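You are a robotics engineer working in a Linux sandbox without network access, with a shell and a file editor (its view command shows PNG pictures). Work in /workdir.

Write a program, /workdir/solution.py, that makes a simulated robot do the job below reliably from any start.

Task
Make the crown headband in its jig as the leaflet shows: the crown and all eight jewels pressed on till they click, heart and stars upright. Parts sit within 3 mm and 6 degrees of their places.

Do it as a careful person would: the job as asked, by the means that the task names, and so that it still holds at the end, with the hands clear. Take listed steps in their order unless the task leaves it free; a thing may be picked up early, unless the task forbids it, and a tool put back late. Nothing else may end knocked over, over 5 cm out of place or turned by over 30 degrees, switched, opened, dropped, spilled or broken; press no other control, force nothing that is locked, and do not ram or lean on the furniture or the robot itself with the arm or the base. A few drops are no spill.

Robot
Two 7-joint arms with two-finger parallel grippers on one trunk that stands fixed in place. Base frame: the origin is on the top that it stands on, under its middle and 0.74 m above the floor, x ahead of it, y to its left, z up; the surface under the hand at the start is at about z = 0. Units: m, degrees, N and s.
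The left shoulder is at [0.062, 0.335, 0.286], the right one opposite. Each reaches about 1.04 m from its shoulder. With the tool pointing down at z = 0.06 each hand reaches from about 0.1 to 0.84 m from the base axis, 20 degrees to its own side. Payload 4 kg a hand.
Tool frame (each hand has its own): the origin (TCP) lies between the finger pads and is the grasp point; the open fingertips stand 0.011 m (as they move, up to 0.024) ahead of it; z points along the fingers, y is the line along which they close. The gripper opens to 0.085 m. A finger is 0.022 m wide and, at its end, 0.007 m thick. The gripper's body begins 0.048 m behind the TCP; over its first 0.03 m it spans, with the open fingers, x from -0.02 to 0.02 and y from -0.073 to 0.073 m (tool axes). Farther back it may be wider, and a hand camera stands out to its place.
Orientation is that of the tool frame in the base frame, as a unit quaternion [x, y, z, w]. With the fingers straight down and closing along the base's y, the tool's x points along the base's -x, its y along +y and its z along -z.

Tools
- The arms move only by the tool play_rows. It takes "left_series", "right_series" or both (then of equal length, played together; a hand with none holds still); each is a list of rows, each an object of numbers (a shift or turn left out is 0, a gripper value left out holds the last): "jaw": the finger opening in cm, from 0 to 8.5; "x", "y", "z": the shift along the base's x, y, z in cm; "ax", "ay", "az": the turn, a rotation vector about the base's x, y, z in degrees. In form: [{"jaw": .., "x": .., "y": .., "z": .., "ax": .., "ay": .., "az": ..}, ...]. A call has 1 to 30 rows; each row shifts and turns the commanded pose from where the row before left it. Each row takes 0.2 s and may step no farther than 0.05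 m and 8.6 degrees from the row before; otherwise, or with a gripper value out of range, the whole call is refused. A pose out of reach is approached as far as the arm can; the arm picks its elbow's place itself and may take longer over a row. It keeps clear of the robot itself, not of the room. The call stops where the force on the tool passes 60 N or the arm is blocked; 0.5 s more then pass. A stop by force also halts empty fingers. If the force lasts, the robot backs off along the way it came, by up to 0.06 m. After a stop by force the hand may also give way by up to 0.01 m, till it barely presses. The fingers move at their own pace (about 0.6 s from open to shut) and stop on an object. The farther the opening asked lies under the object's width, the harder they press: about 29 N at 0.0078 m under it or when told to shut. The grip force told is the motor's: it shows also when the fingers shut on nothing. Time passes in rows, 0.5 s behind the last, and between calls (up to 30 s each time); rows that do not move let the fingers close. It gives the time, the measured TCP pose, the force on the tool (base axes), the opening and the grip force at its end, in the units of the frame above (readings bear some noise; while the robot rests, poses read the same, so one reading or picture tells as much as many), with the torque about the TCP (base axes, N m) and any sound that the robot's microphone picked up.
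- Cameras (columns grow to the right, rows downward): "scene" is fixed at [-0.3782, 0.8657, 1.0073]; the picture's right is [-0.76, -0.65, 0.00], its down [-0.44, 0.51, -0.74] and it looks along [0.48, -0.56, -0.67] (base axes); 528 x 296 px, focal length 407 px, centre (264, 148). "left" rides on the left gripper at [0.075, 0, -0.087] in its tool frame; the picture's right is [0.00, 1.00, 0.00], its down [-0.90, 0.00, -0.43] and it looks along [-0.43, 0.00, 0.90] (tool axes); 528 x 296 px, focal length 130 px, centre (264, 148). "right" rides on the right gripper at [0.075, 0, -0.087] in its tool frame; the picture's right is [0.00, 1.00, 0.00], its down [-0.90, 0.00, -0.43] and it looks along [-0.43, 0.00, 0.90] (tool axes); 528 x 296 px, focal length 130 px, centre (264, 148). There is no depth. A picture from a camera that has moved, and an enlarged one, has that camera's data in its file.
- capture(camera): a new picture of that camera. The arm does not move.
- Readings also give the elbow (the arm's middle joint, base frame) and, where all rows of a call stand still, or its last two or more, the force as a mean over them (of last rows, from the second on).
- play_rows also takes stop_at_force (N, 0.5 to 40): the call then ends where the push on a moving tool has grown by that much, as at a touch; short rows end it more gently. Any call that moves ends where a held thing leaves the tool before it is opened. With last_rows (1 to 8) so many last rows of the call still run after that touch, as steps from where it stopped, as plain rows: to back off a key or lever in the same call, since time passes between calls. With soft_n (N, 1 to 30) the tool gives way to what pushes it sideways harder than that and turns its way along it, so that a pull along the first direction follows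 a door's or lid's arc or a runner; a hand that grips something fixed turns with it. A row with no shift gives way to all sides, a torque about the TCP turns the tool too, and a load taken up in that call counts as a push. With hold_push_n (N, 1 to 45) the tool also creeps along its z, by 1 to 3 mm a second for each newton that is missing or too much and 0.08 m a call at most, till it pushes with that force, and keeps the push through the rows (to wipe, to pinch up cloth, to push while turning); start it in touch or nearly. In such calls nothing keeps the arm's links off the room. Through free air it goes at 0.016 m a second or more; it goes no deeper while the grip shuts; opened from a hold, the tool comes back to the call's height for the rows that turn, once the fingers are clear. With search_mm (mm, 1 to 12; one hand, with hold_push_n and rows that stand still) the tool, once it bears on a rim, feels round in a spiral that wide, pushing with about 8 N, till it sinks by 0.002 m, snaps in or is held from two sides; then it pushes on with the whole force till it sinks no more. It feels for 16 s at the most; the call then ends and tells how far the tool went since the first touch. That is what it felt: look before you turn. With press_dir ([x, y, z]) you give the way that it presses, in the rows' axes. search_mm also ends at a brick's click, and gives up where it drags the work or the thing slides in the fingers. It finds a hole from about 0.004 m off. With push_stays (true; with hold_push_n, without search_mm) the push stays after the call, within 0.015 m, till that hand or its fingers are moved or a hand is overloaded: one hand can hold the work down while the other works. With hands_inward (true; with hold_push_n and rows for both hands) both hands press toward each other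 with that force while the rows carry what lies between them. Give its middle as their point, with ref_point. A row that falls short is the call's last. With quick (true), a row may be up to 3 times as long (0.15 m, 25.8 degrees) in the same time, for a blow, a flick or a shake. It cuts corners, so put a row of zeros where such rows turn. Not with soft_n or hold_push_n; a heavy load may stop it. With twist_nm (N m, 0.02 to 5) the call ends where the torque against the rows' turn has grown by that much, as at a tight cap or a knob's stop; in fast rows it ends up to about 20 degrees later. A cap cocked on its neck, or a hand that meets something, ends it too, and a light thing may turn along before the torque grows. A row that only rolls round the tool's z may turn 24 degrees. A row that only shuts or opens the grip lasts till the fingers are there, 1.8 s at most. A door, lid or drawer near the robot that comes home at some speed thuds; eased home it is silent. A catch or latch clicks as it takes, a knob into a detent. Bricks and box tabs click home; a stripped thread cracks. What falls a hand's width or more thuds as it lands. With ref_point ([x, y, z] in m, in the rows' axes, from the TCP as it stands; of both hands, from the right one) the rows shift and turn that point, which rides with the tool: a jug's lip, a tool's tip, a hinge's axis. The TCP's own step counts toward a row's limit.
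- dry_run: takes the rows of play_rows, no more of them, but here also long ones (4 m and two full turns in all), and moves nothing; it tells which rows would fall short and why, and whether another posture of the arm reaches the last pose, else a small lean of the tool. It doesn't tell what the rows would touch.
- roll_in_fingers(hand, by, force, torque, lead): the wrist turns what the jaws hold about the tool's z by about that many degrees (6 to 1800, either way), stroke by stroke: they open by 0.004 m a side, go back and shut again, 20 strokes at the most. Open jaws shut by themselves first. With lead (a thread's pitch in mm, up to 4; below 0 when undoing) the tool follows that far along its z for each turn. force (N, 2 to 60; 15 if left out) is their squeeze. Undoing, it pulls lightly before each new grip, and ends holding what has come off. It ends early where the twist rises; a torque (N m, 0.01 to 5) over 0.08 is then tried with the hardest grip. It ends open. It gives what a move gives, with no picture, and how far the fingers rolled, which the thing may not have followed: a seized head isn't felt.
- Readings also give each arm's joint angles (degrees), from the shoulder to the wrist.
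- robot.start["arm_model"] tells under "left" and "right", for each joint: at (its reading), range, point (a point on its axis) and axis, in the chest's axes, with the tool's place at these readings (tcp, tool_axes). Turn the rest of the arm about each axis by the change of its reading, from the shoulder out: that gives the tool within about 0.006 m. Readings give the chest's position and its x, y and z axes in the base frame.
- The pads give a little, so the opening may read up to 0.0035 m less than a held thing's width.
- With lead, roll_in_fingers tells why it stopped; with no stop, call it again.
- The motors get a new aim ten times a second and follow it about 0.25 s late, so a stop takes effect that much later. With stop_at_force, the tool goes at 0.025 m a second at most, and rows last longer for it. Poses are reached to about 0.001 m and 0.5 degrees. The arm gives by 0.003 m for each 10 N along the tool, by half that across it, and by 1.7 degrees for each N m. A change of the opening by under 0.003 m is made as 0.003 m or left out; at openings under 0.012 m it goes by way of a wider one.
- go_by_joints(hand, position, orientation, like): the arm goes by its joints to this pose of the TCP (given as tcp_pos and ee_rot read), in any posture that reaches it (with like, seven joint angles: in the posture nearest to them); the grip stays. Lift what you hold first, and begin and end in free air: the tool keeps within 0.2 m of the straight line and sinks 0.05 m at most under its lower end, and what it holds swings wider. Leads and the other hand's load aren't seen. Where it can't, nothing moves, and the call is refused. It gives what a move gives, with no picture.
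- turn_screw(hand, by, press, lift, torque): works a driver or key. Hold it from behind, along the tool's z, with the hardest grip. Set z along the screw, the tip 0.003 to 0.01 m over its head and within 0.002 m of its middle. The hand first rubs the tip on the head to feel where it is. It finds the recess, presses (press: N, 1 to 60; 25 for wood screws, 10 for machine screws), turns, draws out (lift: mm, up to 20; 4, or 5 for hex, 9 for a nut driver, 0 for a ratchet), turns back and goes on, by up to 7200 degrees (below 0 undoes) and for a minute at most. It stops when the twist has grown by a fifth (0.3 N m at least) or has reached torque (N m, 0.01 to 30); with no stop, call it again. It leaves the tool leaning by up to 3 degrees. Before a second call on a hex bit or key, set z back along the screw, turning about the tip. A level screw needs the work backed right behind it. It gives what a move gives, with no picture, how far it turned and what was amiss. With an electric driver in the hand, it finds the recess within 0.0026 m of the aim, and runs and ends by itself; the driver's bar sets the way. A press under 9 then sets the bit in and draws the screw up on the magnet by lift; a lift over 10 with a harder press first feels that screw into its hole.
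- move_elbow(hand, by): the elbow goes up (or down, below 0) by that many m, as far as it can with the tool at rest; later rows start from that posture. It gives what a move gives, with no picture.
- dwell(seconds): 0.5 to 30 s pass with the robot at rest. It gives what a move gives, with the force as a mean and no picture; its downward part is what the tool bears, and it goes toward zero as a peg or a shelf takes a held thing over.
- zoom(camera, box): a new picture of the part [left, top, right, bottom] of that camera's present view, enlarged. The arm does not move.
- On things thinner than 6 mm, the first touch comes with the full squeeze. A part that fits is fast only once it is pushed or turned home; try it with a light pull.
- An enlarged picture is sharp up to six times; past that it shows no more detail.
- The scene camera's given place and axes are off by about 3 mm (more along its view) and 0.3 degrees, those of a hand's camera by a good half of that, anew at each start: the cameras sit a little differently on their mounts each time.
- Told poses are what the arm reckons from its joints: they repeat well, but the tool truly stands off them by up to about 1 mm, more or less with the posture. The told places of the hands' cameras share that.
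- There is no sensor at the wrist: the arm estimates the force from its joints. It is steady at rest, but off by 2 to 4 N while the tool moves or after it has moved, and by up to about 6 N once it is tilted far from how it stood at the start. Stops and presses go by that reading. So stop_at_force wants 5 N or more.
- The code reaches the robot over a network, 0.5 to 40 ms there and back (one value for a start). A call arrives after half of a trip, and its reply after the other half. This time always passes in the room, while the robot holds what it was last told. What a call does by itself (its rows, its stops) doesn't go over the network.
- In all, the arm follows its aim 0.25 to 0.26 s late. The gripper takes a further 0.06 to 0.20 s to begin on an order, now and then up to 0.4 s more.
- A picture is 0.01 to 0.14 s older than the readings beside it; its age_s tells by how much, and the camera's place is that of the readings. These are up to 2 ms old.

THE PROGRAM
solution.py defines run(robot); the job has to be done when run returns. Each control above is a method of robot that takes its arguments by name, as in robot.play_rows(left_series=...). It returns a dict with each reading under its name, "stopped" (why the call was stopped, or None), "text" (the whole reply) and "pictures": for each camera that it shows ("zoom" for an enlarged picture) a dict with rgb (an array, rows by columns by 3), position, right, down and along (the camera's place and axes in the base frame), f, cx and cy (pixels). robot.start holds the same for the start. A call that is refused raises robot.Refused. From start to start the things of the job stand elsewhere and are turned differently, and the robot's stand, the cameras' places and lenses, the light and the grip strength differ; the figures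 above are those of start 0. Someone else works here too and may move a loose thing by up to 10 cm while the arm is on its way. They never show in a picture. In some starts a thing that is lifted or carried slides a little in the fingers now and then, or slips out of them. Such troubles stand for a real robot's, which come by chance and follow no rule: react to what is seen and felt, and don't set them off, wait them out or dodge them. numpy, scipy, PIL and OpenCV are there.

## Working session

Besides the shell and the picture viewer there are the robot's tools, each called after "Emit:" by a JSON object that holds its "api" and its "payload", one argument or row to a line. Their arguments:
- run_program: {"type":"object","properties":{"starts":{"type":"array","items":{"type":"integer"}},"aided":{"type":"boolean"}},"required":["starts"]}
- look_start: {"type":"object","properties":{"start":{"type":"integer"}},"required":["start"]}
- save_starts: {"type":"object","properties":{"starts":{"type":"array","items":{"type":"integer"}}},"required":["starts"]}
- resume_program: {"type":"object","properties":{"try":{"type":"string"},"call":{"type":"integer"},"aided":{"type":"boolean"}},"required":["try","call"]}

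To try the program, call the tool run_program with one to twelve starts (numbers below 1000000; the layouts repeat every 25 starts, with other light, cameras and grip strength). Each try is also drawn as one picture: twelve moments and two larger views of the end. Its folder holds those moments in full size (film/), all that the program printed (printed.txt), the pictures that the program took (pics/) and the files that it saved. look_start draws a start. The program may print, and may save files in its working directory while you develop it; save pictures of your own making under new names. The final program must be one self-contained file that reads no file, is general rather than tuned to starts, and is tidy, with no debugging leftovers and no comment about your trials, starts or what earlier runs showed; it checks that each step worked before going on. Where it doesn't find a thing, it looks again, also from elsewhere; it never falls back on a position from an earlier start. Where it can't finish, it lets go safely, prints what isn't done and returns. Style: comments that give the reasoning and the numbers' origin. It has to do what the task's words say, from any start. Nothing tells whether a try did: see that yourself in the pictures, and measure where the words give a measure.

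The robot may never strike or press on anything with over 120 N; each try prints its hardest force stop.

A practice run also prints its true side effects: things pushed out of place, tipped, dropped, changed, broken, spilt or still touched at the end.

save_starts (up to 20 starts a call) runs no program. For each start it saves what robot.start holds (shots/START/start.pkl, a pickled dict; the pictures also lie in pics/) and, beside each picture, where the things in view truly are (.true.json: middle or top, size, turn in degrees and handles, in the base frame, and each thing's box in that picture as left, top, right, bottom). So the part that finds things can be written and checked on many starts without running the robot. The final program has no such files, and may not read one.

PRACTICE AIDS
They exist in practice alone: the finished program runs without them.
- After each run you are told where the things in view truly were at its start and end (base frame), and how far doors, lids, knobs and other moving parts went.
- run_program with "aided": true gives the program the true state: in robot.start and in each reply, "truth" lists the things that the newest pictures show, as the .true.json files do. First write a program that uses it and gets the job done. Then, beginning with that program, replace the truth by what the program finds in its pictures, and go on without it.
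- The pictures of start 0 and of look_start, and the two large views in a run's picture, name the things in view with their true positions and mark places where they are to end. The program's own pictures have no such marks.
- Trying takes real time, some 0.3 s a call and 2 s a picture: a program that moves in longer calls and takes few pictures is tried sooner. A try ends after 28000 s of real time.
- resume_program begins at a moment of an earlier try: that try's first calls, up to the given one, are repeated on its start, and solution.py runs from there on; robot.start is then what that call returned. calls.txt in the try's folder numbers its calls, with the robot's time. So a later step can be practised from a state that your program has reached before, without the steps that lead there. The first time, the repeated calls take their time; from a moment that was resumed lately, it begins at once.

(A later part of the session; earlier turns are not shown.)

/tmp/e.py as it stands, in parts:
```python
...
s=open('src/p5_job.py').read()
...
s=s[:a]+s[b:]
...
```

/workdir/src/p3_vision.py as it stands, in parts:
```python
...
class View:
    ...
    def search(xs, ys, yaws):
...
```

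```bash
cd /workdir && python3 my/sum.py 024; echo; grep -n "" runs/024_start102/log.txt | sed -n 60,150p
```

```text
102 cro l1/13 ok-0.8 | red l0/0 f11.4/+0.1 ok-0.4 | blu l0/0 f11.5/-0.7 ok-0.3 | blu l0/0 f11.6/-1.2 !!['heard: pop'] ok-0.8 | pur l0/0 f11.5/+0.1 ok-0.8 | pin l0/0 f11.2/+0.9 ok-0.5 | pin l0/0 f11.1/+0.5 ok-0.9 | gre l0/3 f11.4/+0.1 ok-0.2 | gre l0/0 f11.6/+1.0 ok-0.4
105 cro l4/23 ok-1.1 | red r0/3 f12.4/+0.4 ok-2.2 | blu r0/6 f12.3/+1.1 ok-2. | blu r0/0 f12.4/+1.4 ok-1.7 | pur r0/0 f12.3/-0.9 ok-1. | pin r0/0 f12.4/+0.3 ok-0.9 | pin r0/0 f12.6/-0.3 ok-0.4 | gre r0/3 f12.3/-0.3 ok-1.1 | gre r0/0 f12.5/+0.1 ok-0.9
115 cro l0/12 ok-0.3 | red r0/3 f11.5/-1.2 ok-0.3 | blu r0/6 f11.5/-1.4 ok-1.1 | blu r0/0 f11.4/-2.2 ok-1. | pur r0/0 f11.6/-0.8 ok-1.1 | pin r0/0 f11.5/-1.4 ok-0.9 | pin r0/0 f11.3/-0.1 ok-0.8 | gre r0/3 f11.3/-1.8 ok-1.5 | gre r0/0 f11.3/-2.1 ok-1.
118 cro r0/13 ok-0.2 | red r0/3 f12.6/-0.3 ok-0.9 | blu r0/6 f12.7/-1.0 ok-1. | blu r0/0 f12.6/-1.4 ok-0.5 | pur r0/0 f12.6/-0.7 ok-0.7 | pin r0/0 f12.7/-2.0 ok-0.7 | pin r0/0 f12.5/-0.2 ok-0.9 | gre r0/3 f12.7/+0.4 MISS1.9 MISS-1.9 MISS-18.3 T:the green round jewel did not click | gre r0/3 f12.3/-0.4 ok-1.5 | gre l0/3 q0.5@pick q0.5@pick T:something is in the way of the hand at the green round jewel | gre l0/15 T:the green round jewel is no longer where it was seen T:no green round jewel is to be seen | gre l0/3 q0.51@pick q0.51@pick q0.39@pick f8.4/-2.8 slip[-0.3,1.8,0.0][0,0,2] q0.42@check_h q0.46@check_h MISS1.8 slip[1.1,-2.2,-0.7][0,0,-5] q0.38@check_h MISS-2.4 MISS-22.4 T:the green round jewel did not click | gre T:neither arm can take the green round jewel to its place | gre T:neither arm can take the green round jewel to its place | gre T:neither arm can take the green round jewel to its place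 | gre T:neither arm can take the green round jewel to its place | gre T:neither arm can take the green round jewel to its place | gre T:neither arm can take the green round jewel to its place
119 cro l0/0 ok0.3 | red r0/3 f12.2/-0.3 ok-0.2 | blu r0/6 f12.3/-1.2 ok-0.5 | blu r0/0 f12.0/+0.5 ok-0.6 | pur r0/0 f12.2/+1.0 ok-0.9 | pin r0/0 f12.2/+0.4 ok-0.4 | pin r0/0 f11.8/+1.2 ok-0.6 | gre r0/3 f12.1/+0.0 ok-0.6 | gre r0/0 f12.0/-0.5 ok-0.9
121 cro l0/9 ok-0. | red r0/3 f12.6/+0.3 ok-1. | blu r0/6 f12.9/+1.4 ok-1. | blu r0/0 f12.8/+1.2 ok-0.6 | pur r0/0 f12.9/+0.1 ok-0.8 | pin r0/0 f12.8/+2.0 ok-0.8 | pin r0/0 f13.0/-0.2 ok-0.6 | gre r0/3 f12.6/+0.0 ok-0.9 | gre r0/0 f13.0/-0.4 ok-0.5
122 cro l0/9 ok0.1 | red r0/3 f12.3/+0.8 ok-0.9 | blu r0/6 f12.4/+0.0 ok-0.6 | blu r0/0 f12.3/-1.4 ok-0.7 | pur r0/0 f12.2/+0.1 ok-1.1 | pin r0/0 f12.2/-0.4 ok-0.7 | pin r0/0 f12.1/-0.5 ok-0.9 | gre r0/3 f11.9/+0.0 ok-0.9 | gre r0/0 f12.1/-0.2 ok-0.6
123 cro l0/5 MISS6.3 ok-0. | red r1/6 f12.2/+0.2 ok-0.4 | blu r0/9 f12.2/+0.7 ok-0.9 | blu r0/9 f12.3/+0.4 MISS2.8 MISS3.1 MISS-0.8 ok-9.7 | pur r0/0 f12.2/+0.3 ok-1.8 | pin r0/0 f12.2/+0.6 ok-0.3 | pin r0/0 f12.4/-0.2 ok-1.8 | gre r0/6 f12.2/-0.3 MISS2.3 MISS2.5 ok-2.2 | gre r0/0 f12.1/+1.0 ok-0.7
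124 cro l0/12 ok0.3 | red r0/3 f12.1/-1.7 MISS-0.1 ok-10.7 | blu r0/6 f12.0/+0.2 ok-1.2 | blu r0/0 f12.1/+1.7 ok-0.5 | pur r0/0 f12.2/+0.4 ok-1.7 | pin r0/0 f12.1/+0.2 ok-0.7 | pin r0/0 f12.0/+0.3 ok-0.6 | gre r0/3 f11.9/-1.1 ok-0.9 | gre r0/0 f11.9/+0.9 ok-1.1
125 cro r1/11 slip[-0.2,-0.8,-2.7][-1,-4,2] ok-0. | red r0/0 f12.5/+0.0 MISS-0.5 ok-9.6 | blu r0/0 f12.8/+0.5 ok-0.7 | blu r0/6 f12.6/+0.1 ok-0.5 | pur r0/0 f12.8/-0.5 ok-0.8 | pin r0/3 f12.6/-0.5 ok-0.7 | pin r0/3 f12.5/-1.6 ok-0.4 | gre r0/0 f12.8/-0.8 ok-0.3 | gre r0/0 f12.8/+0.4 ok-0.9
126 cro l0/0 !!["stopped in row 7 (left hand): the force on the t T:something is in the way of the hand at the crown | cro l1/0 ok-0.2 | red r0/3 q0.0@pick T:the red heart has moved | red r0/3 f12.3/+0.7 ok-0.7 | blu r0/6 f12.2/+0.6 ok-2. | blu r0/0 f12.1/+0.4 ok-0.9 | pur r0/0 f12.1/+0.1 ok-0.9 | pin r0/0 f12.3/-0.2 ok-0.8 | pin r0/0 f12.3/+1.0 ok-0.6 | gre r0/3 f12.3/-0.1 ok-0.9 | gre r0/0 f12.3/+0.0 ok-2.1
127 cro l1/13 ok-0.7 | red l0/0 f12.4/-0.3 ok-0.6 | blu l0/3 f12.5/-1.0 ok-0.6 | blu l0/0 f12.6/-0.2 ok-0.3 | pur l0/0 f12.4/-0.7 ok-0.9 | pin l0/0 f12.4/-0.3 ok-0.4 | pin l0/0 f12.3/-0.4 ok-1.5 | gre l0/3 f12.5/-0.7 ok-0.8 | gre l0/0 f12.3/-0.1 ok-1.

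60:    PRESS True [ 0.2 -0.2 -0.4]
61:  placed t=132.8
62:   fit#20 measure_crown crown n=2 q=0.89 d=[1.06 0.08 0.01] [-0.01 -0.01 -0.73] | [ 225.  -100.7   26.9] yaw -90.9 tilt 0.0
63:   match 0.93 [ 217.  -100.6   35.2] yaw -90.0 tilt 0.0
64:   fit#21 inspect red he n=2 q=0.93 d=[-0.74 -0.11 -0.43] [-0.01  0.    0.94] | [216.9 -99.9  34.8] yaw -89.9 tilt 0.0
65:== blue star t=136.9 [ 179.  -344.5   12.3] yaw 36.0 tilt 0.0
66:  plan left across 0 tool [ 179.6 -343.7   29.5] yaw -36.0 tilt 0.0 spin 0 gap [21, 55]
67:   match 0.90 [ 178.3 -344.5   12.3] yaw 36.0 tilt 0.0
68:   match 0.90 [ 178.3 -344.5   12.3] yaw 36.0 tilt 0.0
69:   match 0.86 [ 182.  -347.2   24. ] yaw 36.0 tilt 0.0
70:   match 0.77 [ 185.9 -349.9   36. ] yaw 36.0 tilt 0.0
71:   fit#22 sight blue s n=1 q=1.00 d=[-0.26  0.72 -1.53] [ 0.04 -0.01  2.17] | [ 177.7 -344.1   10.8] yaw 38.2 tilt 0.0
72:   fit#23 sight blue s n=1 q=1.00 d=[ -1.4    4.08 -10.45] [ 0.01 -0.01  2.51] | [ 178.5 -344.7   13.5] yaw 38.5 tilt 0.0
73:   fit#24 sight blue s n=1 q=0.50 d=[-1.22  3.78 -8.44] [ 0.02 -0.01  2.82] | [ 182.7 -347.6   27.6] yaw 38.8 tilt 0.0
74:  plan left across 0 tool [ 178.2 -343.2   28. ] yaw -33.8 tilt 0.0 spin 0 gap [20, 55]
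75:   fit#25 pick blue s n=2 q=1.00 d=[ 0.14 -0.    0.45] [ 0.01  0.01 -0.05] | [ 177.8 -344.2   11.2] yaw -33.9 tilt 0.1
76:   fit#26 pick blue s n=1 q=1.00 d=[-0.04  0.   -0.03] [-0.01 -0.   -0.06] | [ 177.7 -344.2   11.2] yaw -33.9 tilt 0.1
77:   fit#27 pick blue s n=3 q=1.00 d=[-0.17  0.01 -0.41] [ 0.01  0.02 -0.17] | [ 177.6 -344.1   10.8] yaw -34.1 tilt 0.1
78:   fit#28 pick blue s n=1 q=1.00 d=[ 0.    0.06 -0.1 ] [-0.01  0.01 -0.08] | [ 177.7 -344.    10.7] yaw -34.1 tilt 0.1
79:   felt 11.5 (seen 10.8) tool over goal -0.0
80:   fit#29 check_hold blue s n=1 q=0.98 d=[ 0.04  0.21 -0.  ] [ 0.01 -0.    0.01] | [ 178.2 -344.2   11.5] yaw -34.0 tilt 0.1
81:  picked w 20.7/20.3 grip 33.2
82:   fit#30 check_hold blue s n=1 q=0.98 d=[-0.7   0.02 -1.62] [ 0.04  0.03 -0.79] | [208.  -69.6  49.8] yaw -91.6 tilt 0.0
83:    home [209.3 -69.7  52.6] q [ 68.2  36.   -1.6 109.1   1.7  34.9  19.1]
84:      aim 55.6 at [209.1 -70.   55.8] F [ 3.9 -2.   0.9] w 20.7 
85:      aim 54.1 at [209.5 -69.7  53.7] F [ 3.5 -1.7  1. ] w 20.7 
86:      aim 52.6 at [209.6 -70.   53.5] F [ 3.8 -2.2  3.7] w 20.7 
87:      aim 51.1 at [209.6 -70.1  53.4] F [ 3.3 -0.8  8.5] w 20.7 
88:      aim 49.6 at [209.7 -70.3  53.3] F [ 3.2 -0.2 10.6] w 20.7 
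89:      aim 47.1 at [209.7 -70.4  53.2] F [ 3.5 -0.2 14.4] w 20.7 
90:      aim 44.6 at [209.5 -70.1  52.2] F [ 3.2  1.2 19.6] w 20.7 SNAP
91:      aim 52.2 at [209.5 -70.1  52.3] F [ 3.6 -2.2  4.5] w 20.7 
92:    PRESS True [ 0.2 -0.4 -0.3]
93:  placed t=171.9
94:   fit#31 measure_crown crown n=2 q=0.87 d=[ 0.91 -0.2  -0.05] [ 0.01 -0.03 -0.47] | [ 224.8 -101.6   26.8] yaw -91.4 tilt 0.0
95:   match 0.87 [208.4 -70.5  35.1] yaw 54.0 tilt 0.0
96:   fit#32 inspect blue s n=2 q=0.94 d=[-0.27  0.15  0.27] [-0.    0.    0.68] | [208.5 -71.   35.4] yaw -90.7 tilt 0.0
97:== blue star t=175.7 [ 271.  -238.5   12.3] yaw 0.0 tilt 0.0
98:  plan left across 0 tool [ 272.  -238.2   29.5] yaw -72.0 tilt 0.0 spin 0 gap [55, 46]
99:   match 0.91 [ 270.3 -237.1   12.3] yaw 0.0 tilt 0.0
100:   match 0.91 [ 270.3 -237.1   12.3] yaw 0.0 tilt 0.0
101:   match 0.88 [ 271.8 -241.6   24. ] yaw 0.0 tilt 0.0
102:   match 0.78 [ 273.3 -246.1   36. ] yaw 0.0 tilt 0.0
103:   fit#33 sight blue s n=1 q=1.00 d=[-0.42  0.93 -1.89] [ 0.02 -0.02  0.11] | [ 269.9 -236.2   10.4] yaw 0.1 tilt 0.0
104:   fit#34 sight blue s n=1 q=1.00 d=[ -1.63   4.6  -11.44] [ 0.   -0.02  0.29] | [ 270.1 -237.    12.6] yaw 0.3 tilt 0.0
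105:   fit#35 sight blue s n=1 q=0.57 d=[-1.    3.45 -6.95] [ 0.06 -0.04  0.31] | [ 272.3 -242.7   29. ] yaw 0.3 tilt 0.1
106:  plan left across 0 tool [ 270.9 -235.9   27.6] yaw -71.9 tilt 0.0 spin 0 gap [55, 46]
107:   fit#36 pick blue s n=2 q=1.00 d=[-0.24 -0.   -0.7 ] [ 0.02  0.03 -0.14] | [ 269.8 -236.     9.7] yaw -72.0 tilt 0.1
108:   fit#37 pick blue s n=1 q=1.00 d=[0.05 0.   0.05] [ 0.01  0.03 -0.04] | [ 269.8 -236.     9.8] yaw -72.1 tilt 0.1
109:   fit#38 pick blue s n=3 q=0.94 d=[0.29 0.02 0.73] [-0.01  0.01  0.03] | [ 269.9 -236.3   10.4] yaw -72.0 tilt 0.1
110:   fit#39 pick blue s n=1 q=0.98 d=[-0.17  0.23 -0.05] [ 0.03  0.01 -0.  ] | [ 270.1 -236.    10.4] yaw -72.0 tilt 0.1
111:   felt 11.6 (seen 10.4) tool over goal -0.3
112:   fit#40 check_hold blue s n=1 q=0.98 d=[ 0.34  0.16 -0.01] [-0.03 -0.03 -0.24] | [ 270.4 -237.4   11.6] yaw -72.2 tilt 0.0
113:  picked w 20.7/20.3 grip 32.6
114:   fit#41 check_hold blue s n=1 q=0.93 d=[-0.59  0.02  0.47] [ 0.05  0.05 -1.37] | [ 207.1 -130.5   51.5] yaw -92.4 tilt 0.2
115:    home [ 207.9 -131.3   51.9] q [71.3 40.8 -1.4 97.2  1.5 42.  16.3]
116:      aim 54.9 at [ 208.5 -131.3   54.6] F [ 3.2 -1.7  0.5] w 20.7 
117:      aim 53.4 at [ 208.7 -131.3   53.6] F [ 3.6 -1.8  0.8] w 20.7 
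118:      aim 51.9 at [ 208.3 -131.1   51.6] F [ 3.8 -1.8  0.5] w 20.7 
119:      aim 50.4 at [ 208.4 -131.4   51.3] F [ 4.  -1.8  2.5] w 20.7 
120:      aim 48.9 at [ 208.4 -131.5   51.2] F [ 3.6 -0.2  7.3] w 20.7 
121:      aim 46.4 at [ 208.4 -131.6   51.1] F [ 3.2  1.1 11.4] w 20.7 
122:      aim 43.9 at [ 208.5 -131.7   50.8] F [ 2.8  2.4 15.1] w 20.7 
123:      aim 41.4 at [ 208.5 -131.8   50.5] F [ 2.3  3.8 20.8] w 20.7 SNAP
124:      aim 50.5 at [ 208.2 -131.5   51.1] F [ 4.6 -1.7  3.7] w 20.7 SNAP
125:   !! press 206.0 ['heard: pop']
126:    PRESS True [ 0.3 -0.2 -0.8]
127:  placed t=207.5
128:   fit#42 measure_crown crown n=2 q=0.87 d=[1.34 0.48 0.1 ] [-0.01 -0.02 -0.63] | [ 225.2 -103.    26.9] yaw -92.0 tilt 0.0
129:   match 0.90 [ 207.1 -131.7   35.3] yaw 54.0 tilt 0.0
130:   fit#43 inspect blue s n=2 q=0.90 d=[-0.22 -0.07  0.6 ] [-0.    0.    2.25] | [ 207.  -132.2   35.9] yaw -89.7 tilt 0.0
131:== purple round jewel t=211.2 [ 273.  -286.5   12.3] yaw 0.0 tilt 0.0
132:  plan left across 0 tool [ 273.  -286.5   29.7] yaw -90.0 tilt 0.0 spin 180 gap [59, 47]
133:   match 0.93 [ 274.4 -287.9   12.3] yaw 18.0 tilt 0.0
134:   match 0.93 [ 274.4 -287.9   12.3] yaw 18.0 tilt 0.0
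135:   match 0.84 [ 274.3 -292.5   24. ] yaw 18.0 tilt 0.0
136:   match 0.74 [ 274.2 -297.1   36. ] yaw -0.0 tilt 0.0
137:   fit#44 sight purple n=1 q=1.00 d=[ 0.29  1.28 -3.52] [ 0.01 -0.06  4.17] | [ 274.3 -286.6    8.8] yaw 22.2 tilt 0.1
138:   fit#45 sight purple n=1 q=1.00 d=[  1.59   5.02 -13.58] [-0.01 -0.03  4.55] | [ 274.2 -287.2   10.4] yaw 22.5 tilt 0.0
139:   fit#46 sight purple n=1 q=0.40 d=[-0.09  2.17 -5.48] [ -0.01   0.   -14.67] | [ 274.1 -295.    30.5] yaw -14.7 tilt 0.0
140:  plan left across 0 tool [ 274.3 -286.6   26.2] yaw -103.8 tilt 0.1 spin 144 gap [57, 47]
141:   fit#47 pick purple n=2 q=0.96 d=[-0.97 -0.57  3.25] [ 0.01  0.01 -3.44] | [ 274.2 -287.8   12. ] yaw 54.7 tilt 0.0
142:   fit#48 pick purple n=1 q=0.94 d=[ 0.2   0.03 -0.1 ] [-0.01 -0.03  0.03] | [ 274.3 -287.6   11.9] yaw 54.8 tilt 0.1
143:   fit#49 pick purple n=3 q=0.99 d=[ 0.14  0.03 -0.46] [ 0.02  0.   -0.9 ] | [ 274.3 -287.6   11.6] yaw 53.8 tilt 0.0
144:   fit#50 pick purple n=1 q=1.00 d=[ 0.13 -0.03 -0.17] [-0.01 -0.05  0.03] | [ 274.4 -287.5   11.4] yaw 53.9 tilt 0.1
145:   felt 11.5 (seen 11.6) tool over goal 0.1
146:   fit#51 check_hold purple n=1 q=1.00 d=[-0.16  0.19 -0.  ] [ 0.   -0.02  1.02] | [ 274.1 -287.6   11.5] yaw 54.9 tilt 0.1
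147:  picked w 14.8/14.6 grip 33.0
148:   fit#52 check_hold purple n=1 q=0.90 d=[ 0.13 -0.15 -0.42] [0.01 0.   2.73] | [ 262.4 -104.1   50.3] yaw 54.6 tilt 0.3
149:    home [ 262.  -104.2   52.8] q [64.1 40.1 -1.2 98.2  1.1 42.  46.8]
150:      aim 55.8 at [ 262.1 -104.3   56. ] F [ 0.9 -1.3  2.2] w 14.8 
```

View /workdir/runs/024_start118/film.png

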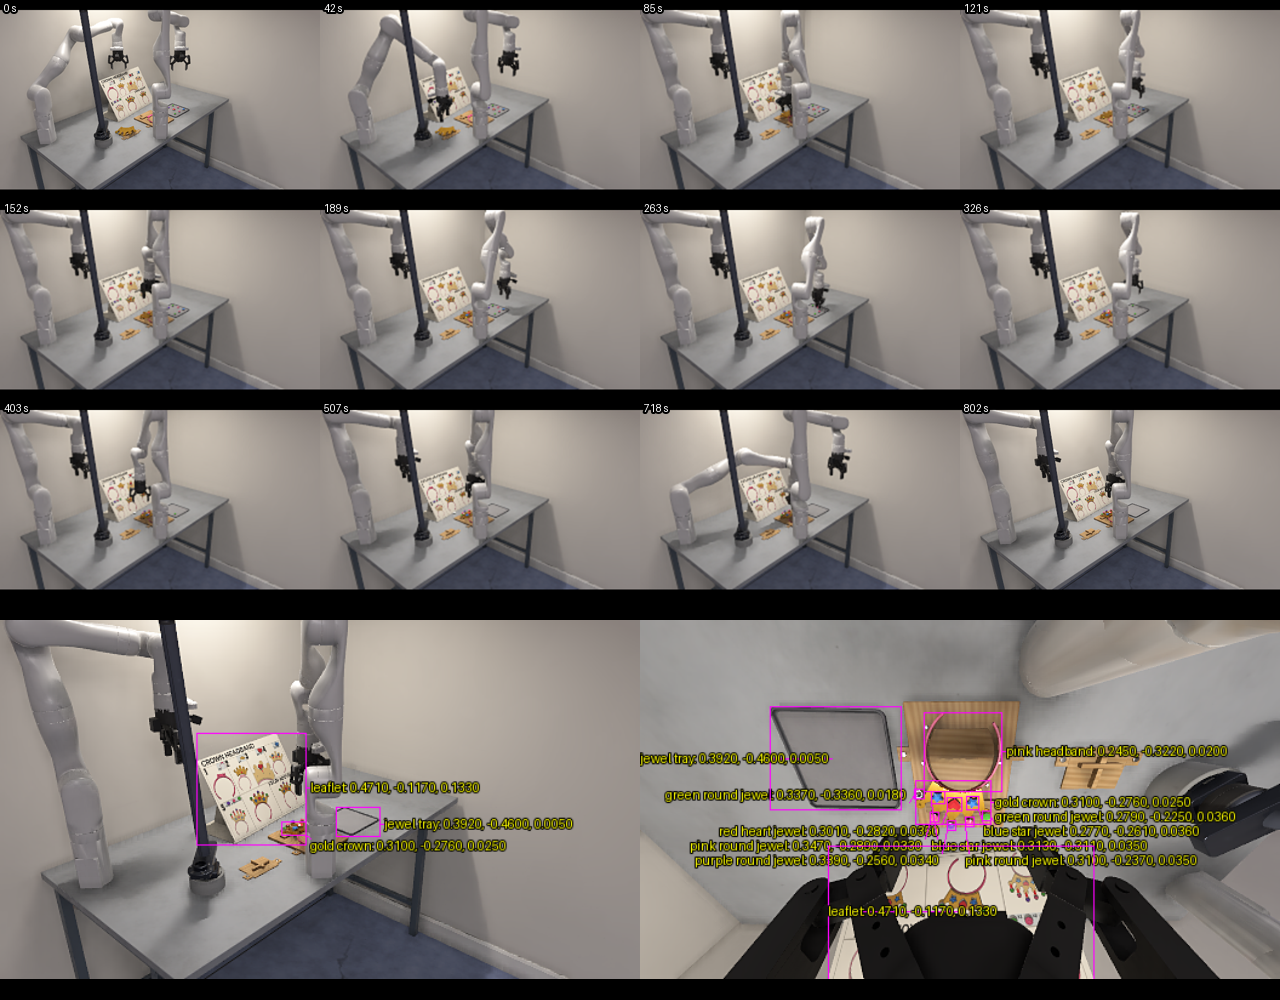

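```bash
cd /workdir && n=$(grep -n "== green" runs/024_start118/log.txt | head -1 | cut -d: -f1); sed -n "$n,+125p" runs/024_start118/log.txt | cut -c1-170
```

```text
== green round jewel t=323.5 [ 464.9 -460.3   12.3] yaw 0.0 tilt 0.0
  plan right across 0 tool [ 466.1 -460.7   30.3] yaw -18.0 tilt 3.0 spin -108 gap [48, 62]
   match 0.94 [ 462.8 -461.7   12.3] yaw 24.0 tilt 0.0
   match 0.94 [ 462.8 -461.7   12.3] yaw 18.0 tilt 0.0
   match 0.88 [ 467.8 -463.1   24. ] yaw 18.0 tilt 0.0
   match 0.77 [ 473.1 -464.5   36. ] yaw -0.0 tilt 0.0
   fit#77 sight green  n=1 q=1.00 d=[-0.58  0.5  -1.96] [0.04 0.01 7.17] | [ 462.1 -461.4   10.3] yaw 25.2 tilt 0.0
   fit#78 sight green  n=1 q=1.00 d=[ -4.58   3.09 -12.44] [ 0.01 -0.01  7.33] | [ 462.5 -461.6   11.6] yaw 25.3 tilt 0.0
   fit#79 sight green  n=1 q=0.55 d=[-2.84  0.84 -6.76] [ 0.02 -0.02 21.64] | [ 470.2 -463.7   29.2] yaw 21.6 tilt 0.0
  plan right across 0 tool [ 463.2 -462.1   28.3] yaw -28.8 tilt 3.0 spin -144 gap [48, 75]
   fit#80 pick green  n=2 q=0.97 d=[-0.96 -0.6   2.77] [-0.    0.02 -2.79] | [ 463.1 -461.7   13.1] yaw 130.4 tilt 0.0
   fit#81 pick green  n=1 q=1.00 d=[ 0.2   0.03 -0.1 ] [-0.   -0.04  0.01] | [ 463.  -461.6   13. ] yaw 130.4 tilt 0.1
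   fit#82 pick green  n=3 q=0.92 d=[ 0.   -0.04  0.01] [-0.01 -0.01 -0.43] | [ 463.2 -461.7   13.1] yaw 129.9 tilt 0.0
   fit#83 pick green  n=1 q=0.75 d=[ 0.11 -0.07 -0.16] [-0.03 -0.04  0.03] | [ 463.2 -461.6   13. ] yaw 130.0 tilt 0.1
   felt 12.7 (seen 13.1) tool over goal 0.4
   fit#84 check_hold green  n=1 q=0.71 d=[ 0.07 -0.31 -0.  ] [ 0.01 -0.02  1.76] | [ 463.1 -461.3   12.7] yaw 131.7 tilt 0.1
  picked w 14.8/14.6 grip 28.6
   fit#85 check_hold green  n=1 q=0.95 d=[1.23 0.33 1.16] [ 0.   -0.01 -0.75] | [ 265.2 -219.8   53.6] yaw 169.0 tilt 0.2
    home [ 269.9 -218.8   53.5] q [ 25.9  23.2  -0.3 140.4  -3.   19.7 -16.3]
      aim 56.5 at [ 270.  -218.9   56.9] F [-1.9 -0.6  1.1] w 14.8 
      aim 55.0 at [ 270.4 -218.6   55.4] F [-1.3 -0.6  3. ] w 14.8 
      aim 53.5 at [ 270.4 -218.6   55.4] F [-1.7 -0.8  7.4] w 14.8 
      aim 52.0 at [ 270.5 -218.6   55.3] F [-2.  -1.  10.4] w 14.8 
      aim 55.3 at [ 270.3 -218.7   55.4] F [-1.7 -0.8  1.7] w 14.8 
    PRESS False [0.4 0.1 1.9]
   fit#86 check_hold green  n=1 q=0.95 d=[ 0.42  0.15 -0.57] [ 0.   -0.02  0.5 ] | [ 266.2 -219.6   51.7] yaw 170.0 tilt 0.2
    home [ 271.  -218.6   53.5] q [ 25.9  23.5  -0.2 140.3  -3.2  19.4 -16.5]
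      aim 56.5 at [ 271.3 -218.3   56.2] F [-1.3  0.7  0.4] w 14.8 
      aim 55.0 at [ 271.5 -218.2   55.2] F [-1.3  0.7  3.3] w 14.8 
      aim 53.5 at [ 271.5 -218.2   55.2] F [-1.6  0.5  6.3] w 14.8 
      aim 52.0 at [ 271.5 -218.1   55.1] F [-2.1  0.2 12.2] w 14.8 
      aim 50.5 at [ 271.7 -218.    54.4] F [-1.9 -0.4 12.8] w 14.8 
      aim 48.0 at [ 272.2 -218.1   51.4] F [-1.2  0.4 13.3] w 14.8 
      aim 45.5 at [ 272.3 -218.    51.1] F [-1.3 -2.3 20. ] w 14.8 
      aim 43.0 at [ 272.3 -218.1   51.1] F [-2.2 -0.1 25.8] w 14.8 
      aim 40.5 at [ 272.3 -218.    51. ] F [-2.9 -0.1 31.6] w 14.8 
      aim 38.0 at [ 272.3 -218.    50.9] F [-3.7 -0.3 40.3] w 14.8 
      aim 50.9 at [ 271.8 -218.3   51.6] F [-0.4 -1.5  2.2] w 14.8 
    PRESS False [ 0.8  0.3 -1.9]
    home [ 258.2 -220.4   74.2] q [ 26.9  19.9  -0.1 141.7  -3.1  21.4 -17.5]
      aim 67.7 at [ 258.6 -220.1   66.8] F [-2.9 -2.2  0. ] w 0.0 
      aim 66.2 at [ 257.8 -219.9   65.6] F [-2.7 -0.9 -0.5] w 0.0 
      aim 64.7 at [ 258.3 -219.9   63.8] F [-2.3  0.  -0.1] w 0.0 
      aim 63.2 at [ 258.3 -219.6   62. ] F [-2.8 -0.1  0.3] w 0.0 
      aim 61.7 at [ 258.5 -219.9   60.6] F [-2.3 -0.8  0.4] w 0.0 
      aim 59.2 at [ 257.9 -219.9   58.6] F [-0.2 -0.4 -0.6] w 0.0 
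      aim 56.7 at [ 258.1 -219.8   56.1] F [-0.8 -0.6  1.5] w 0.0 
      aim 54.2 at [ 258.  -219.8   55.9] F [-2.  -1.   9.3] w 0.0 
      aim 51.7 at [ 258.  -219.8   55.8] F [-2.6 -1.2 15.3] w 0.0 
      aim 49.2 at [ 257.9 -219.8   55.7] F [-3.6 -1.8 24.5] w 0.0 
      aim 46.7 at [ 257.9 -219.8   55.6] F [-4.1 -1.9 30.6] w 0.0 
      aim 44.2 at [ 257.8 -219.8   55.6] F [-5.  -2.3 39.6] w 0.0 
      aim 55.6 at [ 258.  -219.8   55.9] F [-1.6 -0.9  6.9] w 0.0 
    PRESS False [ -0.2   0.6 -18.3]
 TROUBLE place Trouble('the green round jewel did not click') t=386.4
  let go
== green round jewel t=396.5 [ 322.9 -458.3   12.3] yaw 0.0 tilt 0.0
  plan right across 0 tool [ 323.6 -459.4   30.3] yaw -54.0 tilt 3.0 spin -144 gap [64, 75]
   fit#87 measure_crown crown n=2 q=0.76 d=[ 0.42 -1.49  0.08] [ 0.01 -0.02 -0.43] | [ 303.1 -267.9   28.2] yaw -46.8 tilt 0.0
   match 0.94 [ 321.5 -457.6   12.3] yaw 30.0 tilt 0.0
   match 0.94 [ 321.5 -457.6   12.3] yaw 30.0 tilt 0.0
   match 0.88 [ 324.7 -461.8   24. ] yaw 18.0 tilt 0.0
   match 0.77 [ 328.1 -466.    36. ] yaw 0.0 tilt 0.0
   fit#88 sight green  n=1 q=1.00 d=[-0.04  0.93 -2.1 ] [ 0.04 -0.   -4.35] | [ 321.  -456.8   10.2] yaw 25.7 tilt 0.0
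   fit#89 sight green  n=1 q=1.00 d=[ -1.89   5.37 -12.61] [ 0.   -0.    7.48] | [ 321.3 -457.2   11.4] yaw 25.5 tilt 0.0
   fit#90 sight green  n=1 q=0.52 d=[-1.77  2.42 -6.52] [  0.     0.   -17.45] | [ 326.3 -463.6   29.5] yaw -17.4 tilt 0.0
  plan right across 0 tool [ 321.5 -458.    28.2] yaw -64.3 tilt 3.0 spin -144 gap [63, 75]
   fit#91 pick green  n=2 q=1.00 d=[-0.62 -0.47  1.76] [ 0.02  0.02 -0.34] | [ 321.5 -457.4   12. ] yaw 97.3 tilt 0.0
   fit#92 pick green  n=1 q=1.00 d=[ 0.15 -0.09 -0.15] [ 0.   -0.03 -0.  ] | [ 321.6 -457.2   11.8] yaw 97.3 tilt 0.1
   fit#93 pick green  n=3 q=0.89 d=[ 0.03 -0.01 -0.05] [ 0.01 -0.   -0.12] | [ 321.5 -457.4   11.9] yaw 97.2 tilt 0.1
   fit#94 pick green  n=1 q=0.78 d=[-0.26 -0.11 -0.32] [ 0.01 -0.07  0.  ] | [ 321.7 -457.6   11.6] yaw 97.2 tilt 0.1
   felt 12.3 (seen 11.9) tool over goal -0.4
   fit#95 check_hold green  n=1 q=0.85 d=[-0.12  0.04 -0.  ] [ 0.   -0.02  0.29] | [ 321.6 -457.8   12.3] yaw 97.5 tilt 0.1
  picked w 14.8/14.6 grip 27.9
   fit#96 check_hold green  n=1 q=0.95 d=[1.04 0.36 0.59] [ 0.   -0.02  0.73] | [ 265.6 -220.6   53. ] yaw 169.8 tilt 0.3
    home [ 268.7 -219.9   53.5] q [ 24.2  23.6  -1.9 140.7  -1.7  18.8 -18. ]
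      aim 56.5 at [ 268.4 -220.6   56.3] F [-0.3  0.8 -0.4] w 14.8 
      aim 55.0 at [ 268.6 -220.4   55.2] F [-1.2  0.4 -0.4] w 14.8 
      aim 53.5 at [ 268.5 -220.6   52.7] F [-1.7  0.6 -0.7] w 14.8 
      aim 52.0 at [ 268.6 -220.2   52.1] F [-0.5 -0.4 -0.4] w 14.8 
      aim 50.5 at [ 268.7 -220.2   51.9] F [-1.1 -0.5  4.6] w 14.8 
      aim 48.0 at [ 268.8 -220.1   51.8] F [-1.5 -0.8 10.6] w 14.8 
      aim 45.5 at [ 268.8 -220.3   51.6] F [-2.6 -0.9 19. ] w 14.8 SNAP
      aim 51.6 at [ 268.8 -220.4   52. ] F [-1.3  0.2  0.2] w 14.8 
    PRESS True [ 0.1 -0.5 -1.5]
  placed t=438.8
   fit#97 measure_crown crown n=2 q=0.81 d=[1.16 0.04 0.03] [ 0.02 -0.02 -0.9 ] | [ 303.9 -268.8   28.2] yaw -47.7 tilt 0.0
   match 0.87 [ 267.9 -220.5   36.5] yaw 18.0 tilt 0.0
   fit#98 inspect green  n=2 q=1.00 d=[ 0.42  0.33 -0.72] [-0.   -0.03  0.6 ] | [ 267.4 -220.7   35.8] yaw 168.9 tilt 0.0
== green round jewel t=453.7 [ 360.9 -180.3   12.3] yaw 0.0 tilt 0.0
  plan right across 0 tool [ 360.9 -180.3   29.7] yaw -126.0 tilt 0.0 spin 72 gap [16, 72]
   match 0.45 [ 361.6 -175.4   12.3] yaw 0.0 tilt 0.0
   match 0.46 [ 361.6 -174.7   12.3] yaw 18.0 tilt 0.0
   match 0.40 [ 358.9 -180.3   24. ] yaw 0.0 tilt 0.0
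   match 0.35 [ 356.1 -186.    36. ] yaw 18.0 tilt 0.0
   fit#99 sight green  n=1 q=0.64 d=[-0.78  1.12  3.3 ] [-0.02 -0.02  5.52] | [ 360.5 -173.9   15.6] yaw 23.5 tilt 0.0
   fit#100 sight green  n=1 q=0.60 d=[ 0.13  4.35 -2.01] [ 0.02  0.04 21.8 ] | [ 359. -176.   22.] yaw 21.8 tilt 0.0
   fit#101 sight green  n=1 q=0.00 d=[0. 0. 0.] [ 0.  0. -0.] | [ 356.1 -186.    36. ] yaw 18.0 tilt 0.0
  plan left across 0 tool [ 359.5 -174.7   33.5] yaw -138.5 tilt 3.0 spin 0 gap [10, 70]
   fit#102 measure_crown crown n=2 q=0.70 d=[-0.54 -1.56  0.02] [-0.01  0.01 -0.24] | [ 302.4 -269.4   28.2] yaw -48.0 tilt 0.0
   match 0.36 [ 358.4 -177.4   15.6] yaw 18.0 tilt 0.0
   match 0.37 [ 358.7 -175.2   12.3] yaw 18.0 tilt 0.0
   match 0.33 [ 355.8 -180.3   24. ] yaw -0.0 tilt 0.0
   match 0.28 [ 352.2 -184.    36. ] yaw -0.0 tilt 0.0
   fit#103 sight green  n=1 q=0.50 d=[0.18 1.55 1.8 ] [-0.   -0.01 -2.76] | [ 358.4 -173.6   14.1] yaw 15.2 tilt 0.0
   fit#104 sight green  n=1 q=0.00 d=[0. 0. 0.] [-0. -0. -0.] | [ 355.8 -180.3   24. ] yaw -0.0 tilt 0.0
   fit#105 sight green  n=1 q=0.00 d=[0. 0. 0.] [-0. -0. -0.] | [ 352.2 -184.    36. ] yaw -0.0 tilt 0.0
  plan left across 0 tool [ 357.9 -174.8   32.1] yaw -110.8 tilt 3.0 spin 0 gap [5, 70]
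   fit#106 pick green  n=2 q=0.50 d=[ 3.17 -0.75 -8.81] [-0.01 -0.02  0.92] | [ 360.9 -171.6    5.3] yaw 52.2 tilt 0.1
   fit#107 pick green  n=1 q=0.50 d=[-0.01  0.02 -0.01] [-0.   -0.03  0.04] | [ 360.9 -171.6    5.3] yaw 52.2 tilt 0.1
 TROUBLE pick Trouble('something is in the way of the hand at the green round jewel') t=490.6
  let go
== green round jewel t=538.4 [ 360.9 -180.3   12.3] yaw 0.0 tilt 0.0
  plan left across 0 tool [ 357.2 -185.4   31.7] yaw 54.0 tilt 15.0 spin -144 gap [20, 69]
   match 0.19 [ 361.6 -176.1   12.3] yaw -0.0 tilt 0.0
 TROUBLE pick Trouble('the green round jewel is no longer where it was seen') t=553.8
  let go
 TROUBLE locate Trouble('no green round jewel is to be seen') t=641.3
  let go
== green round jewel t=682.2 [ 360.9 -180.3   12.3] yaw 0.0 tilt 0.0
  plan left across 0 tool [ 360.1 -181.4   30.3] yaw -126.0 tilt 3.0 spin 0 gap [18, 70]
   match 0.45 [ 359.5 -176.8   12.3] yaw 0.0 tilt 0.0
   match 0.44 [ 359.5 -176.1   12.3] yaw 18.0 tilt 0.0
   match 0.39 [ 356.6 -181.7   24. ] yaw 0.0 tilt 0.0
   match 0.34 [ 353.7 -187.4   36. ] yaw 18.0 tilt 0.0
   fit#108 sight green  n=1 q=0.55 d=[0.15 1.74 1.74] [-0.01 -0.01  3.37] | [ 359.1 -174.4   14. ] yaw 21.4 tilt 0.0
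```

```bash
cd /workdir && grep -l "heard: pop" runs/*/log.txt; grep -h "heard" runs/*/log.txt | grep -o "heard: [a-z ,]*" | sort | uniq -c; cat my/t9.py
```

```text
runs/024_start102/log.txt
      1 heard: pop
     10 heard: snap
import re,glob,sys,numpy as np
np.set_printoptions(suppress=True,linewidth=200,precision=1)
num=lambda s:np.array([float(x) for x in s.split()])
for d in sorted(glob.glob(f'/workdir/runs/{sys.argv[1]}*')):
    out=[]
    for l in open(d+'/log.txt'):
        if l.startswith('=='): k=l.split()[1][:3]
        if l.startswith('    home'): home=num(re.search(r'\[(.*?)\]',l)[1]); rows=[]
        if l.startswith('      aim'):
            m=re.findall(r'\[(.*?)\]',l); rows.append(np.r_[num(m[0])-home,num(m[1])[2],float(l.split()[1])-home[2],'SNAP' in l])
        if 'PRESS' in l:
            R=np.array(rows); c=[r for r in R if r[2]-r[4]>1.3 and r[4]<4]
            c=c[0] if c else R[-2]; sn=R[R[:,5]>0]
            out.append(f"{k} {np.hypot(*c[:2]):.1f}/{c[2]:.1f}/"+(f"{sn[0][2]:.1f}@{sn[0][3]:.0f}" if len(sn) else 'X'))
    print(d[-7:],' | '.join(out))
```

```bash
cd /workdir && cat > my/st.py <<'EOF'
import re,glob,sys,numpy as np
np.set_printoptions(suppress=True,linewidth=200,precision=1)
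num=lambda s:np.array([float(x) for x in s.split()])
# per press: kind, check_hold shift in tool axes (x toward camera), contact height, lateral at the end, snap force
for pat in sys.argv[1:]:
  for d in sorted(glob.glob(f'/workdir/runs/{pat}*')):
    out=[]; cz=None
    for l in open(d+'/log.txt'):
        if l.startswith('=='): k=l.split()[1][:3]
        if 'check_hold' in l and 'fit#' in l:
            m=re.search(r'd=\[(.*?)\]',l); ch=num(m[1])
        if 'measure_crown' in l and 'fit#' in l: cz=num(re.findall(r'\[(.*?)\]',l)[2])[2]
        if l.startswith('    home'): home=num(re.search(r'\[(.*?)\]',l)[1]); rows=[]
        if l.startswith('      aim'):
            m=re.findall(r'\[(.*?)\]',l); rows.append(np.r_[num(m[0])-home,num(m[1])[2],float(l.split()[1])-home[2],'SNAP' in l]); w=float(l.split('w ')[1].split()[0])
        if 'PRESS' in l and w>1 and k!='cro':
            R=np.array(rows); c=[r for r in R if r[2]-r[4]>2 and r[4]<4]
            c=c[0] if c else R[-2]; sn=R[R[:,5]>0]
            out.append(f"{k} {ch[0]:+.1f},{ch[2]:+.1f} c{c[2]:+.1f}"+("" if len(sn) else 'X'))
    print(d[-3:],cz,' | '.join(out))
EOF
python3 my/st.py 024 023
```

```text
102 26.9 red +0.1,+0.2 c+0.7 | blu -0.7,-1.6 c+0.8 | blu -0.6,+0.5 c-0.7 | pur +0.1,-0.4 c+0.6 | pin -0.6,-1.0 c+0.4 | pin +0.5,-0.9 c+0.0 | gre +0.5,-1.0 c+0.9 | gre -0.4,-0.9 c+0.7
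105 28.2 red +0.1,+0.1 c+0.0 | blu -0.7,+0.3 c+0.0 | blu -0.1,-0.4 c+0.1 | pur +0.5,-0.9 c+0.1 | pin +0.5,-0.9 c-0.1 | pin +0.7,-1.0 c+0.4 | gre +0.5,-0.7 c-0.3 | gre -0.1,-0.4 c-0.2
115 27.6 red +0.1,+0.3 c+0.6 | blu -0.0,-0.5 c-0.3 | blu +0.7,+0.3 c+0.0 | pur +0.4,-1.0 c+0.1 | pin -0.7,-1.0 c+0.0 | pin +0.4,-0.8 c+0.1 | gre +0.6,-0.7 c-0.1 | gre +0.5,-0.8 c+0.2
118 28.2 red +0.0,+0.2 c+0.2 | blu +0.6,+0.0 c-0.1 | blu -0.4,-0.9 c+0.3 | pur +0.6,-0.9 c+0.7 | pin +0.8,-1.0 c+0.4 | pin +0.7,-1.0 c+0.2 | gre +1.2,+1.2 c+1.8X | gre +0.4,-0.6 c+1.6X | gre +1.0,+0.6 c-1.7 | gre -0.1,-0.1 c+2.1X | gre +1.1,-0.7 c+1.7X
119 27.8 red +0.2,+0.3 c+0.9 | blu -0.3,-0.0 c+0.7 | blu +0.1,-0.2 c+0.0 | pur -0.1,-0.7 c-0.1 | pin +0.6,-1.1 c+0.3 | pin +0.6,-1.1 c+0.3 | gre +0.7,-1.0 c+0.6 | gre +0.7,-1.2 c+0.1
121 28.2 red +0.1,+0.2 c+0.2 | blu -0.8,+0.4 c-0.3 | blu +0.1,-0.4 c+0.6 | pur +0.3,-0.6 c+0.3 | pin +0.6,-1.1 c+0.4 | pin +0.7,-1.1 c+0.3 | gre +0.6,-0.8 c+0.2 | gre -0.6,-1.1 c+0.3
122 27.8 red +0.1,+0.1 c+0.0 | blu -0.5,+0.2 c+0.4 | blu -0.2,-0.6 c+0.2 | pur -0.5,-1.0 c+0.1 | pin +0.7,-0.9 c-0.1 | pin +0.6,-1.0 c+0.0 | gre +0.6,-0.8 c+0.1 | gre +0.6,-1.1 c+0.2
123 27.8 red +0.2,+0.3 c+0.4 | blu -0.4,-0.2 c-0.1 | blu -0.8,+1.4 c+2.7X | blu -0.1,-0.2 c+3.0X | blu -0.1,-0.1 c-1.1X | pur -1.2,-0.2 c-1.3 | pin +0.4,-0.6 c+0.7 | pin +0.8,+0.0 c-0.7 | gre +1.0,+0.8 c+2.2X | gre +0.5,-0.7 c+2.5X | gre +0.4,-0.5 c-2.3 | gre -0.6,-1.1 c+0.1
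124 27.8 red -0.5,+1.9 c-0.3X | blu -0.6,+0.2 c-0.2 | blu -0.2,-0.8 c+0.1 | pur -0.0,-0.7 c-0.6 | pin -0.6,-1.0 c+0.1 | pin +0.4,-0.8 c+0.6 | gre +0.7,-0.9 c+0.1 | gre +0.7,-1.0 c-0.1
125 28.8 red +0.9,+1.4 c+1.1X | blu +0.1,-0.6 c+0.6 | blu +0.4,+0.0 c+0.5 | pur +0.5,-0.8 c+0.3 | pin -0.3,-0.5 c+0.4 | pin +0.6,-0.8 c+0.6 | gre +0.5,-0.8 c+0.7 | gre -0.4,-0.9 c+0.2
126 27.9 red +0.1,+0.3 c+0.2 | blu +0.6,+0.2 c-0.7 | blu -0.3,-1.0 c+0.1 | pur -0.4,-0.8 c+0.2 | pin -0.7,-1.1 c+0.2 | pin +0.3,-0.6 c+0.6 | gre +0.7,-0.9 c+0.1 | gre -0.6,-1.1 c+0.1
127 27.7 red -0.0,-0.0 c+0.6 | blu -0.1,-0.3 c+0.6 | blu +0.3,-0.3 c+0.6 | pur +0.1,-0.6 c+0.7 | pin +0.8,-1.2 c+0.9 | pin -0.2,-0.5 c+0.3 | gre +0.5,-1.1 c+1.0 | gre +0.4,-0.8 c+0.2
105 28.0 red +0.1,+0.1 c+0.2 | blu -0.8,+0.5 c+0.0 | blu -0.2,-0.6 c+0.6 | pur +0.4,-0.8 c+0.1 | pin +0.2,-0.5 c+0.0 | pin -0.4,-0.7 c+0.2 | gre +0.6,-1.0 c+0.3 | gre -0.6,-0.9 c+0.3
109 28.3 red +0.3,+0.3 c+0.1 | blu -0.1,-0.3 c+0.0 | blu +0.2,-0.1 c-0.1 | pur -0.4,-0.8 c-0.1 | pin -0.5,-0.8 c+0.0 | pin -0.6,-0.9 c+3.2X | pin -0.6,-0.9 c+3.3X | pin -0.6,-0.9 c+6.7X | pin -0.6,-1.0 c+3.3 | gre -0.6,-0.9 c-0.3 | gre +0.5,-0.9 c-0.1
112 27.9 red +0.3,+0.3 c+0.1 | blu -0.7,+0.5 c+0.3 | blu -0.4,-1.0 c+0.2 | pur -0.3,-1.1 c+0.4 | pin -0.6,-1.0 c+0.4 | pin -0.5,-0.9 c+0.2 | gre -0.7,-0.9 c+0.6 | gre -0.7,-1.1 c+0.1
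113 28.1 red +0.0,+0.2 c+0.0 | blu -0.7,-0.4 c-0.5 | blu +0.4,-0.7 c-0.3 | pur +0.2,-0.5 c+0.4 | pin +0.6,-0.9 c+0.3 | pin +0.6,-1.0 c+0.2 | gre -0.7,-0.8 c+0.2 | gre +0.6,-1.0 c+0.3
114 28.1 red +0.2,+0.4 c+0.7 | blu -0.4,+0.0 c+0.4 | blu -0.1,-0.7 c+0.2 | pur -0.3,-0.7 c+0.2 | pin +0.7,-1.1 c+0.2 | pin -0.6,-1.0 c+0.4 | gre +0.6,-0.9 c-0.2 | gre -0.6,-1.1 c+0.1
115 27.6 red +0.2,+0.5 c-2.8 | blu -0.2,-0.1 c-3.2 | blu +0.6,+0.3 c-3.3X | pur +0.6,-1.0 c+0.7 | pin +0.0,-0.1 c-3.0 | pin +0.4,-0.7 c+0.5X | gre +0.6,-0.7 c+0.8 | gre +0.5,-0.8 c-2.9
116 27.7 red -0.1,+0.1 c+0.8 | blu -0.3,-0.9 c+0.6 | blu -0.5,+0.2 c+0.3 | pur -0.7,-1.2 c+0.3 | pin +0.7,-1.0 c+0.8 | pin -0.4,-0.8 c+0.8 | gre +0.6,-0.7 c+0.9 | gre -0.7,-1.0 c+0.7
117 28.1 red +0.1,+0.3 c+0.3 | blu +0.7,+0.6 c-0.2 | blu -0.3,+0.1 c+0.1 | pur +0.4,-1.0 c+0.1 | pin -0.3,-0.4 c+0.2 | pin +0.5,-0.9 c-0.1 | gre +0.4,-0.7 c+0.2 | gre -0.7,-1.2 c-0.1
118 28.1 red -0.0,+0.2 c+1.1 | blu -0.8,+0.5 c+0.6 | blu -0.5,-1.0 c+0.7 | pur +0.5,-0.9 c+0.3 | pin +0.5,-0.7 c+0.1 | pin +0.6,-0.8 c+0.4 | gre +0.6,-0.8 c-0.1 | gre +0.5,-0.8 c-0.1
119 27.7 red -0.8,+2.0 c+0.0X | blu -0.2,-0.1 c+0.8 | blu -0.0,-0.4 c+0.4 | pur +0.4,-0.8 c+0.7 | pin +0.3,-0.6 c+0.4 | pin -0.5,-0.9 c+0.6 | gre +0.5,-0.8 c+0.7 | gre +0.3,-0.5 c-0.1X
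120 27.6 red +0.2,+0.1 c+0.8 | blu -1.0,+0.3 c+1.0 | blu -0.3,-0.8 c+1.0 | pur -0.2,-0.7 c+0.3 | pin +0.4,-0.8 c+0.4 | pin -0.6,-0.9 c+0.6 | gre +0.2,-0.5 c+0.3 | gre -0.6,-1.1 c+0.3
121 28.4 red +0.1,+0.0 c-0.1 | blu -0.8,+0.4 c-0.6 | blu -0.0,-0.5 c-0.3 | pur +0.3,-0.6 c-0.7 | pin -0.1,-0.3 c-0.4 | pin -0.4,-0.7 c-0.1 | gre +0.6,-0.7 c-0.4 | gre +0.6,-0.9 c-0.2
```

```bash
cd /workdir && cat my/t6.py; python3 my/t6.py 024_start118 84 85 86 96 99 103 106 108
```

```text
exec(open('/workdir/my/lv.py').read())
K={k.name:k for k in JEWELS+[CROWN]}
ims=[]
F=pickle.load(open(f'/workdir/runs/{sys.argv[1]}/fits.pkl','rb'))
for i in map(int,sys.argv[2:]):
    g=F[i]; v=mk(g[2][-1]); im=draw(v,g[6],K[g[1]].outline); u=v.project(g[6][:3,3]).astype(int)
    if g[1]!='crown': im=cv2.resize(im[:,154:374],(264,355))
    cv2.putText(im,str(i),(3,15),0,.5,(255,255,0)); ims.append(im)
put('a.png',ims,4 if g[1]!='crown' else 2)
```

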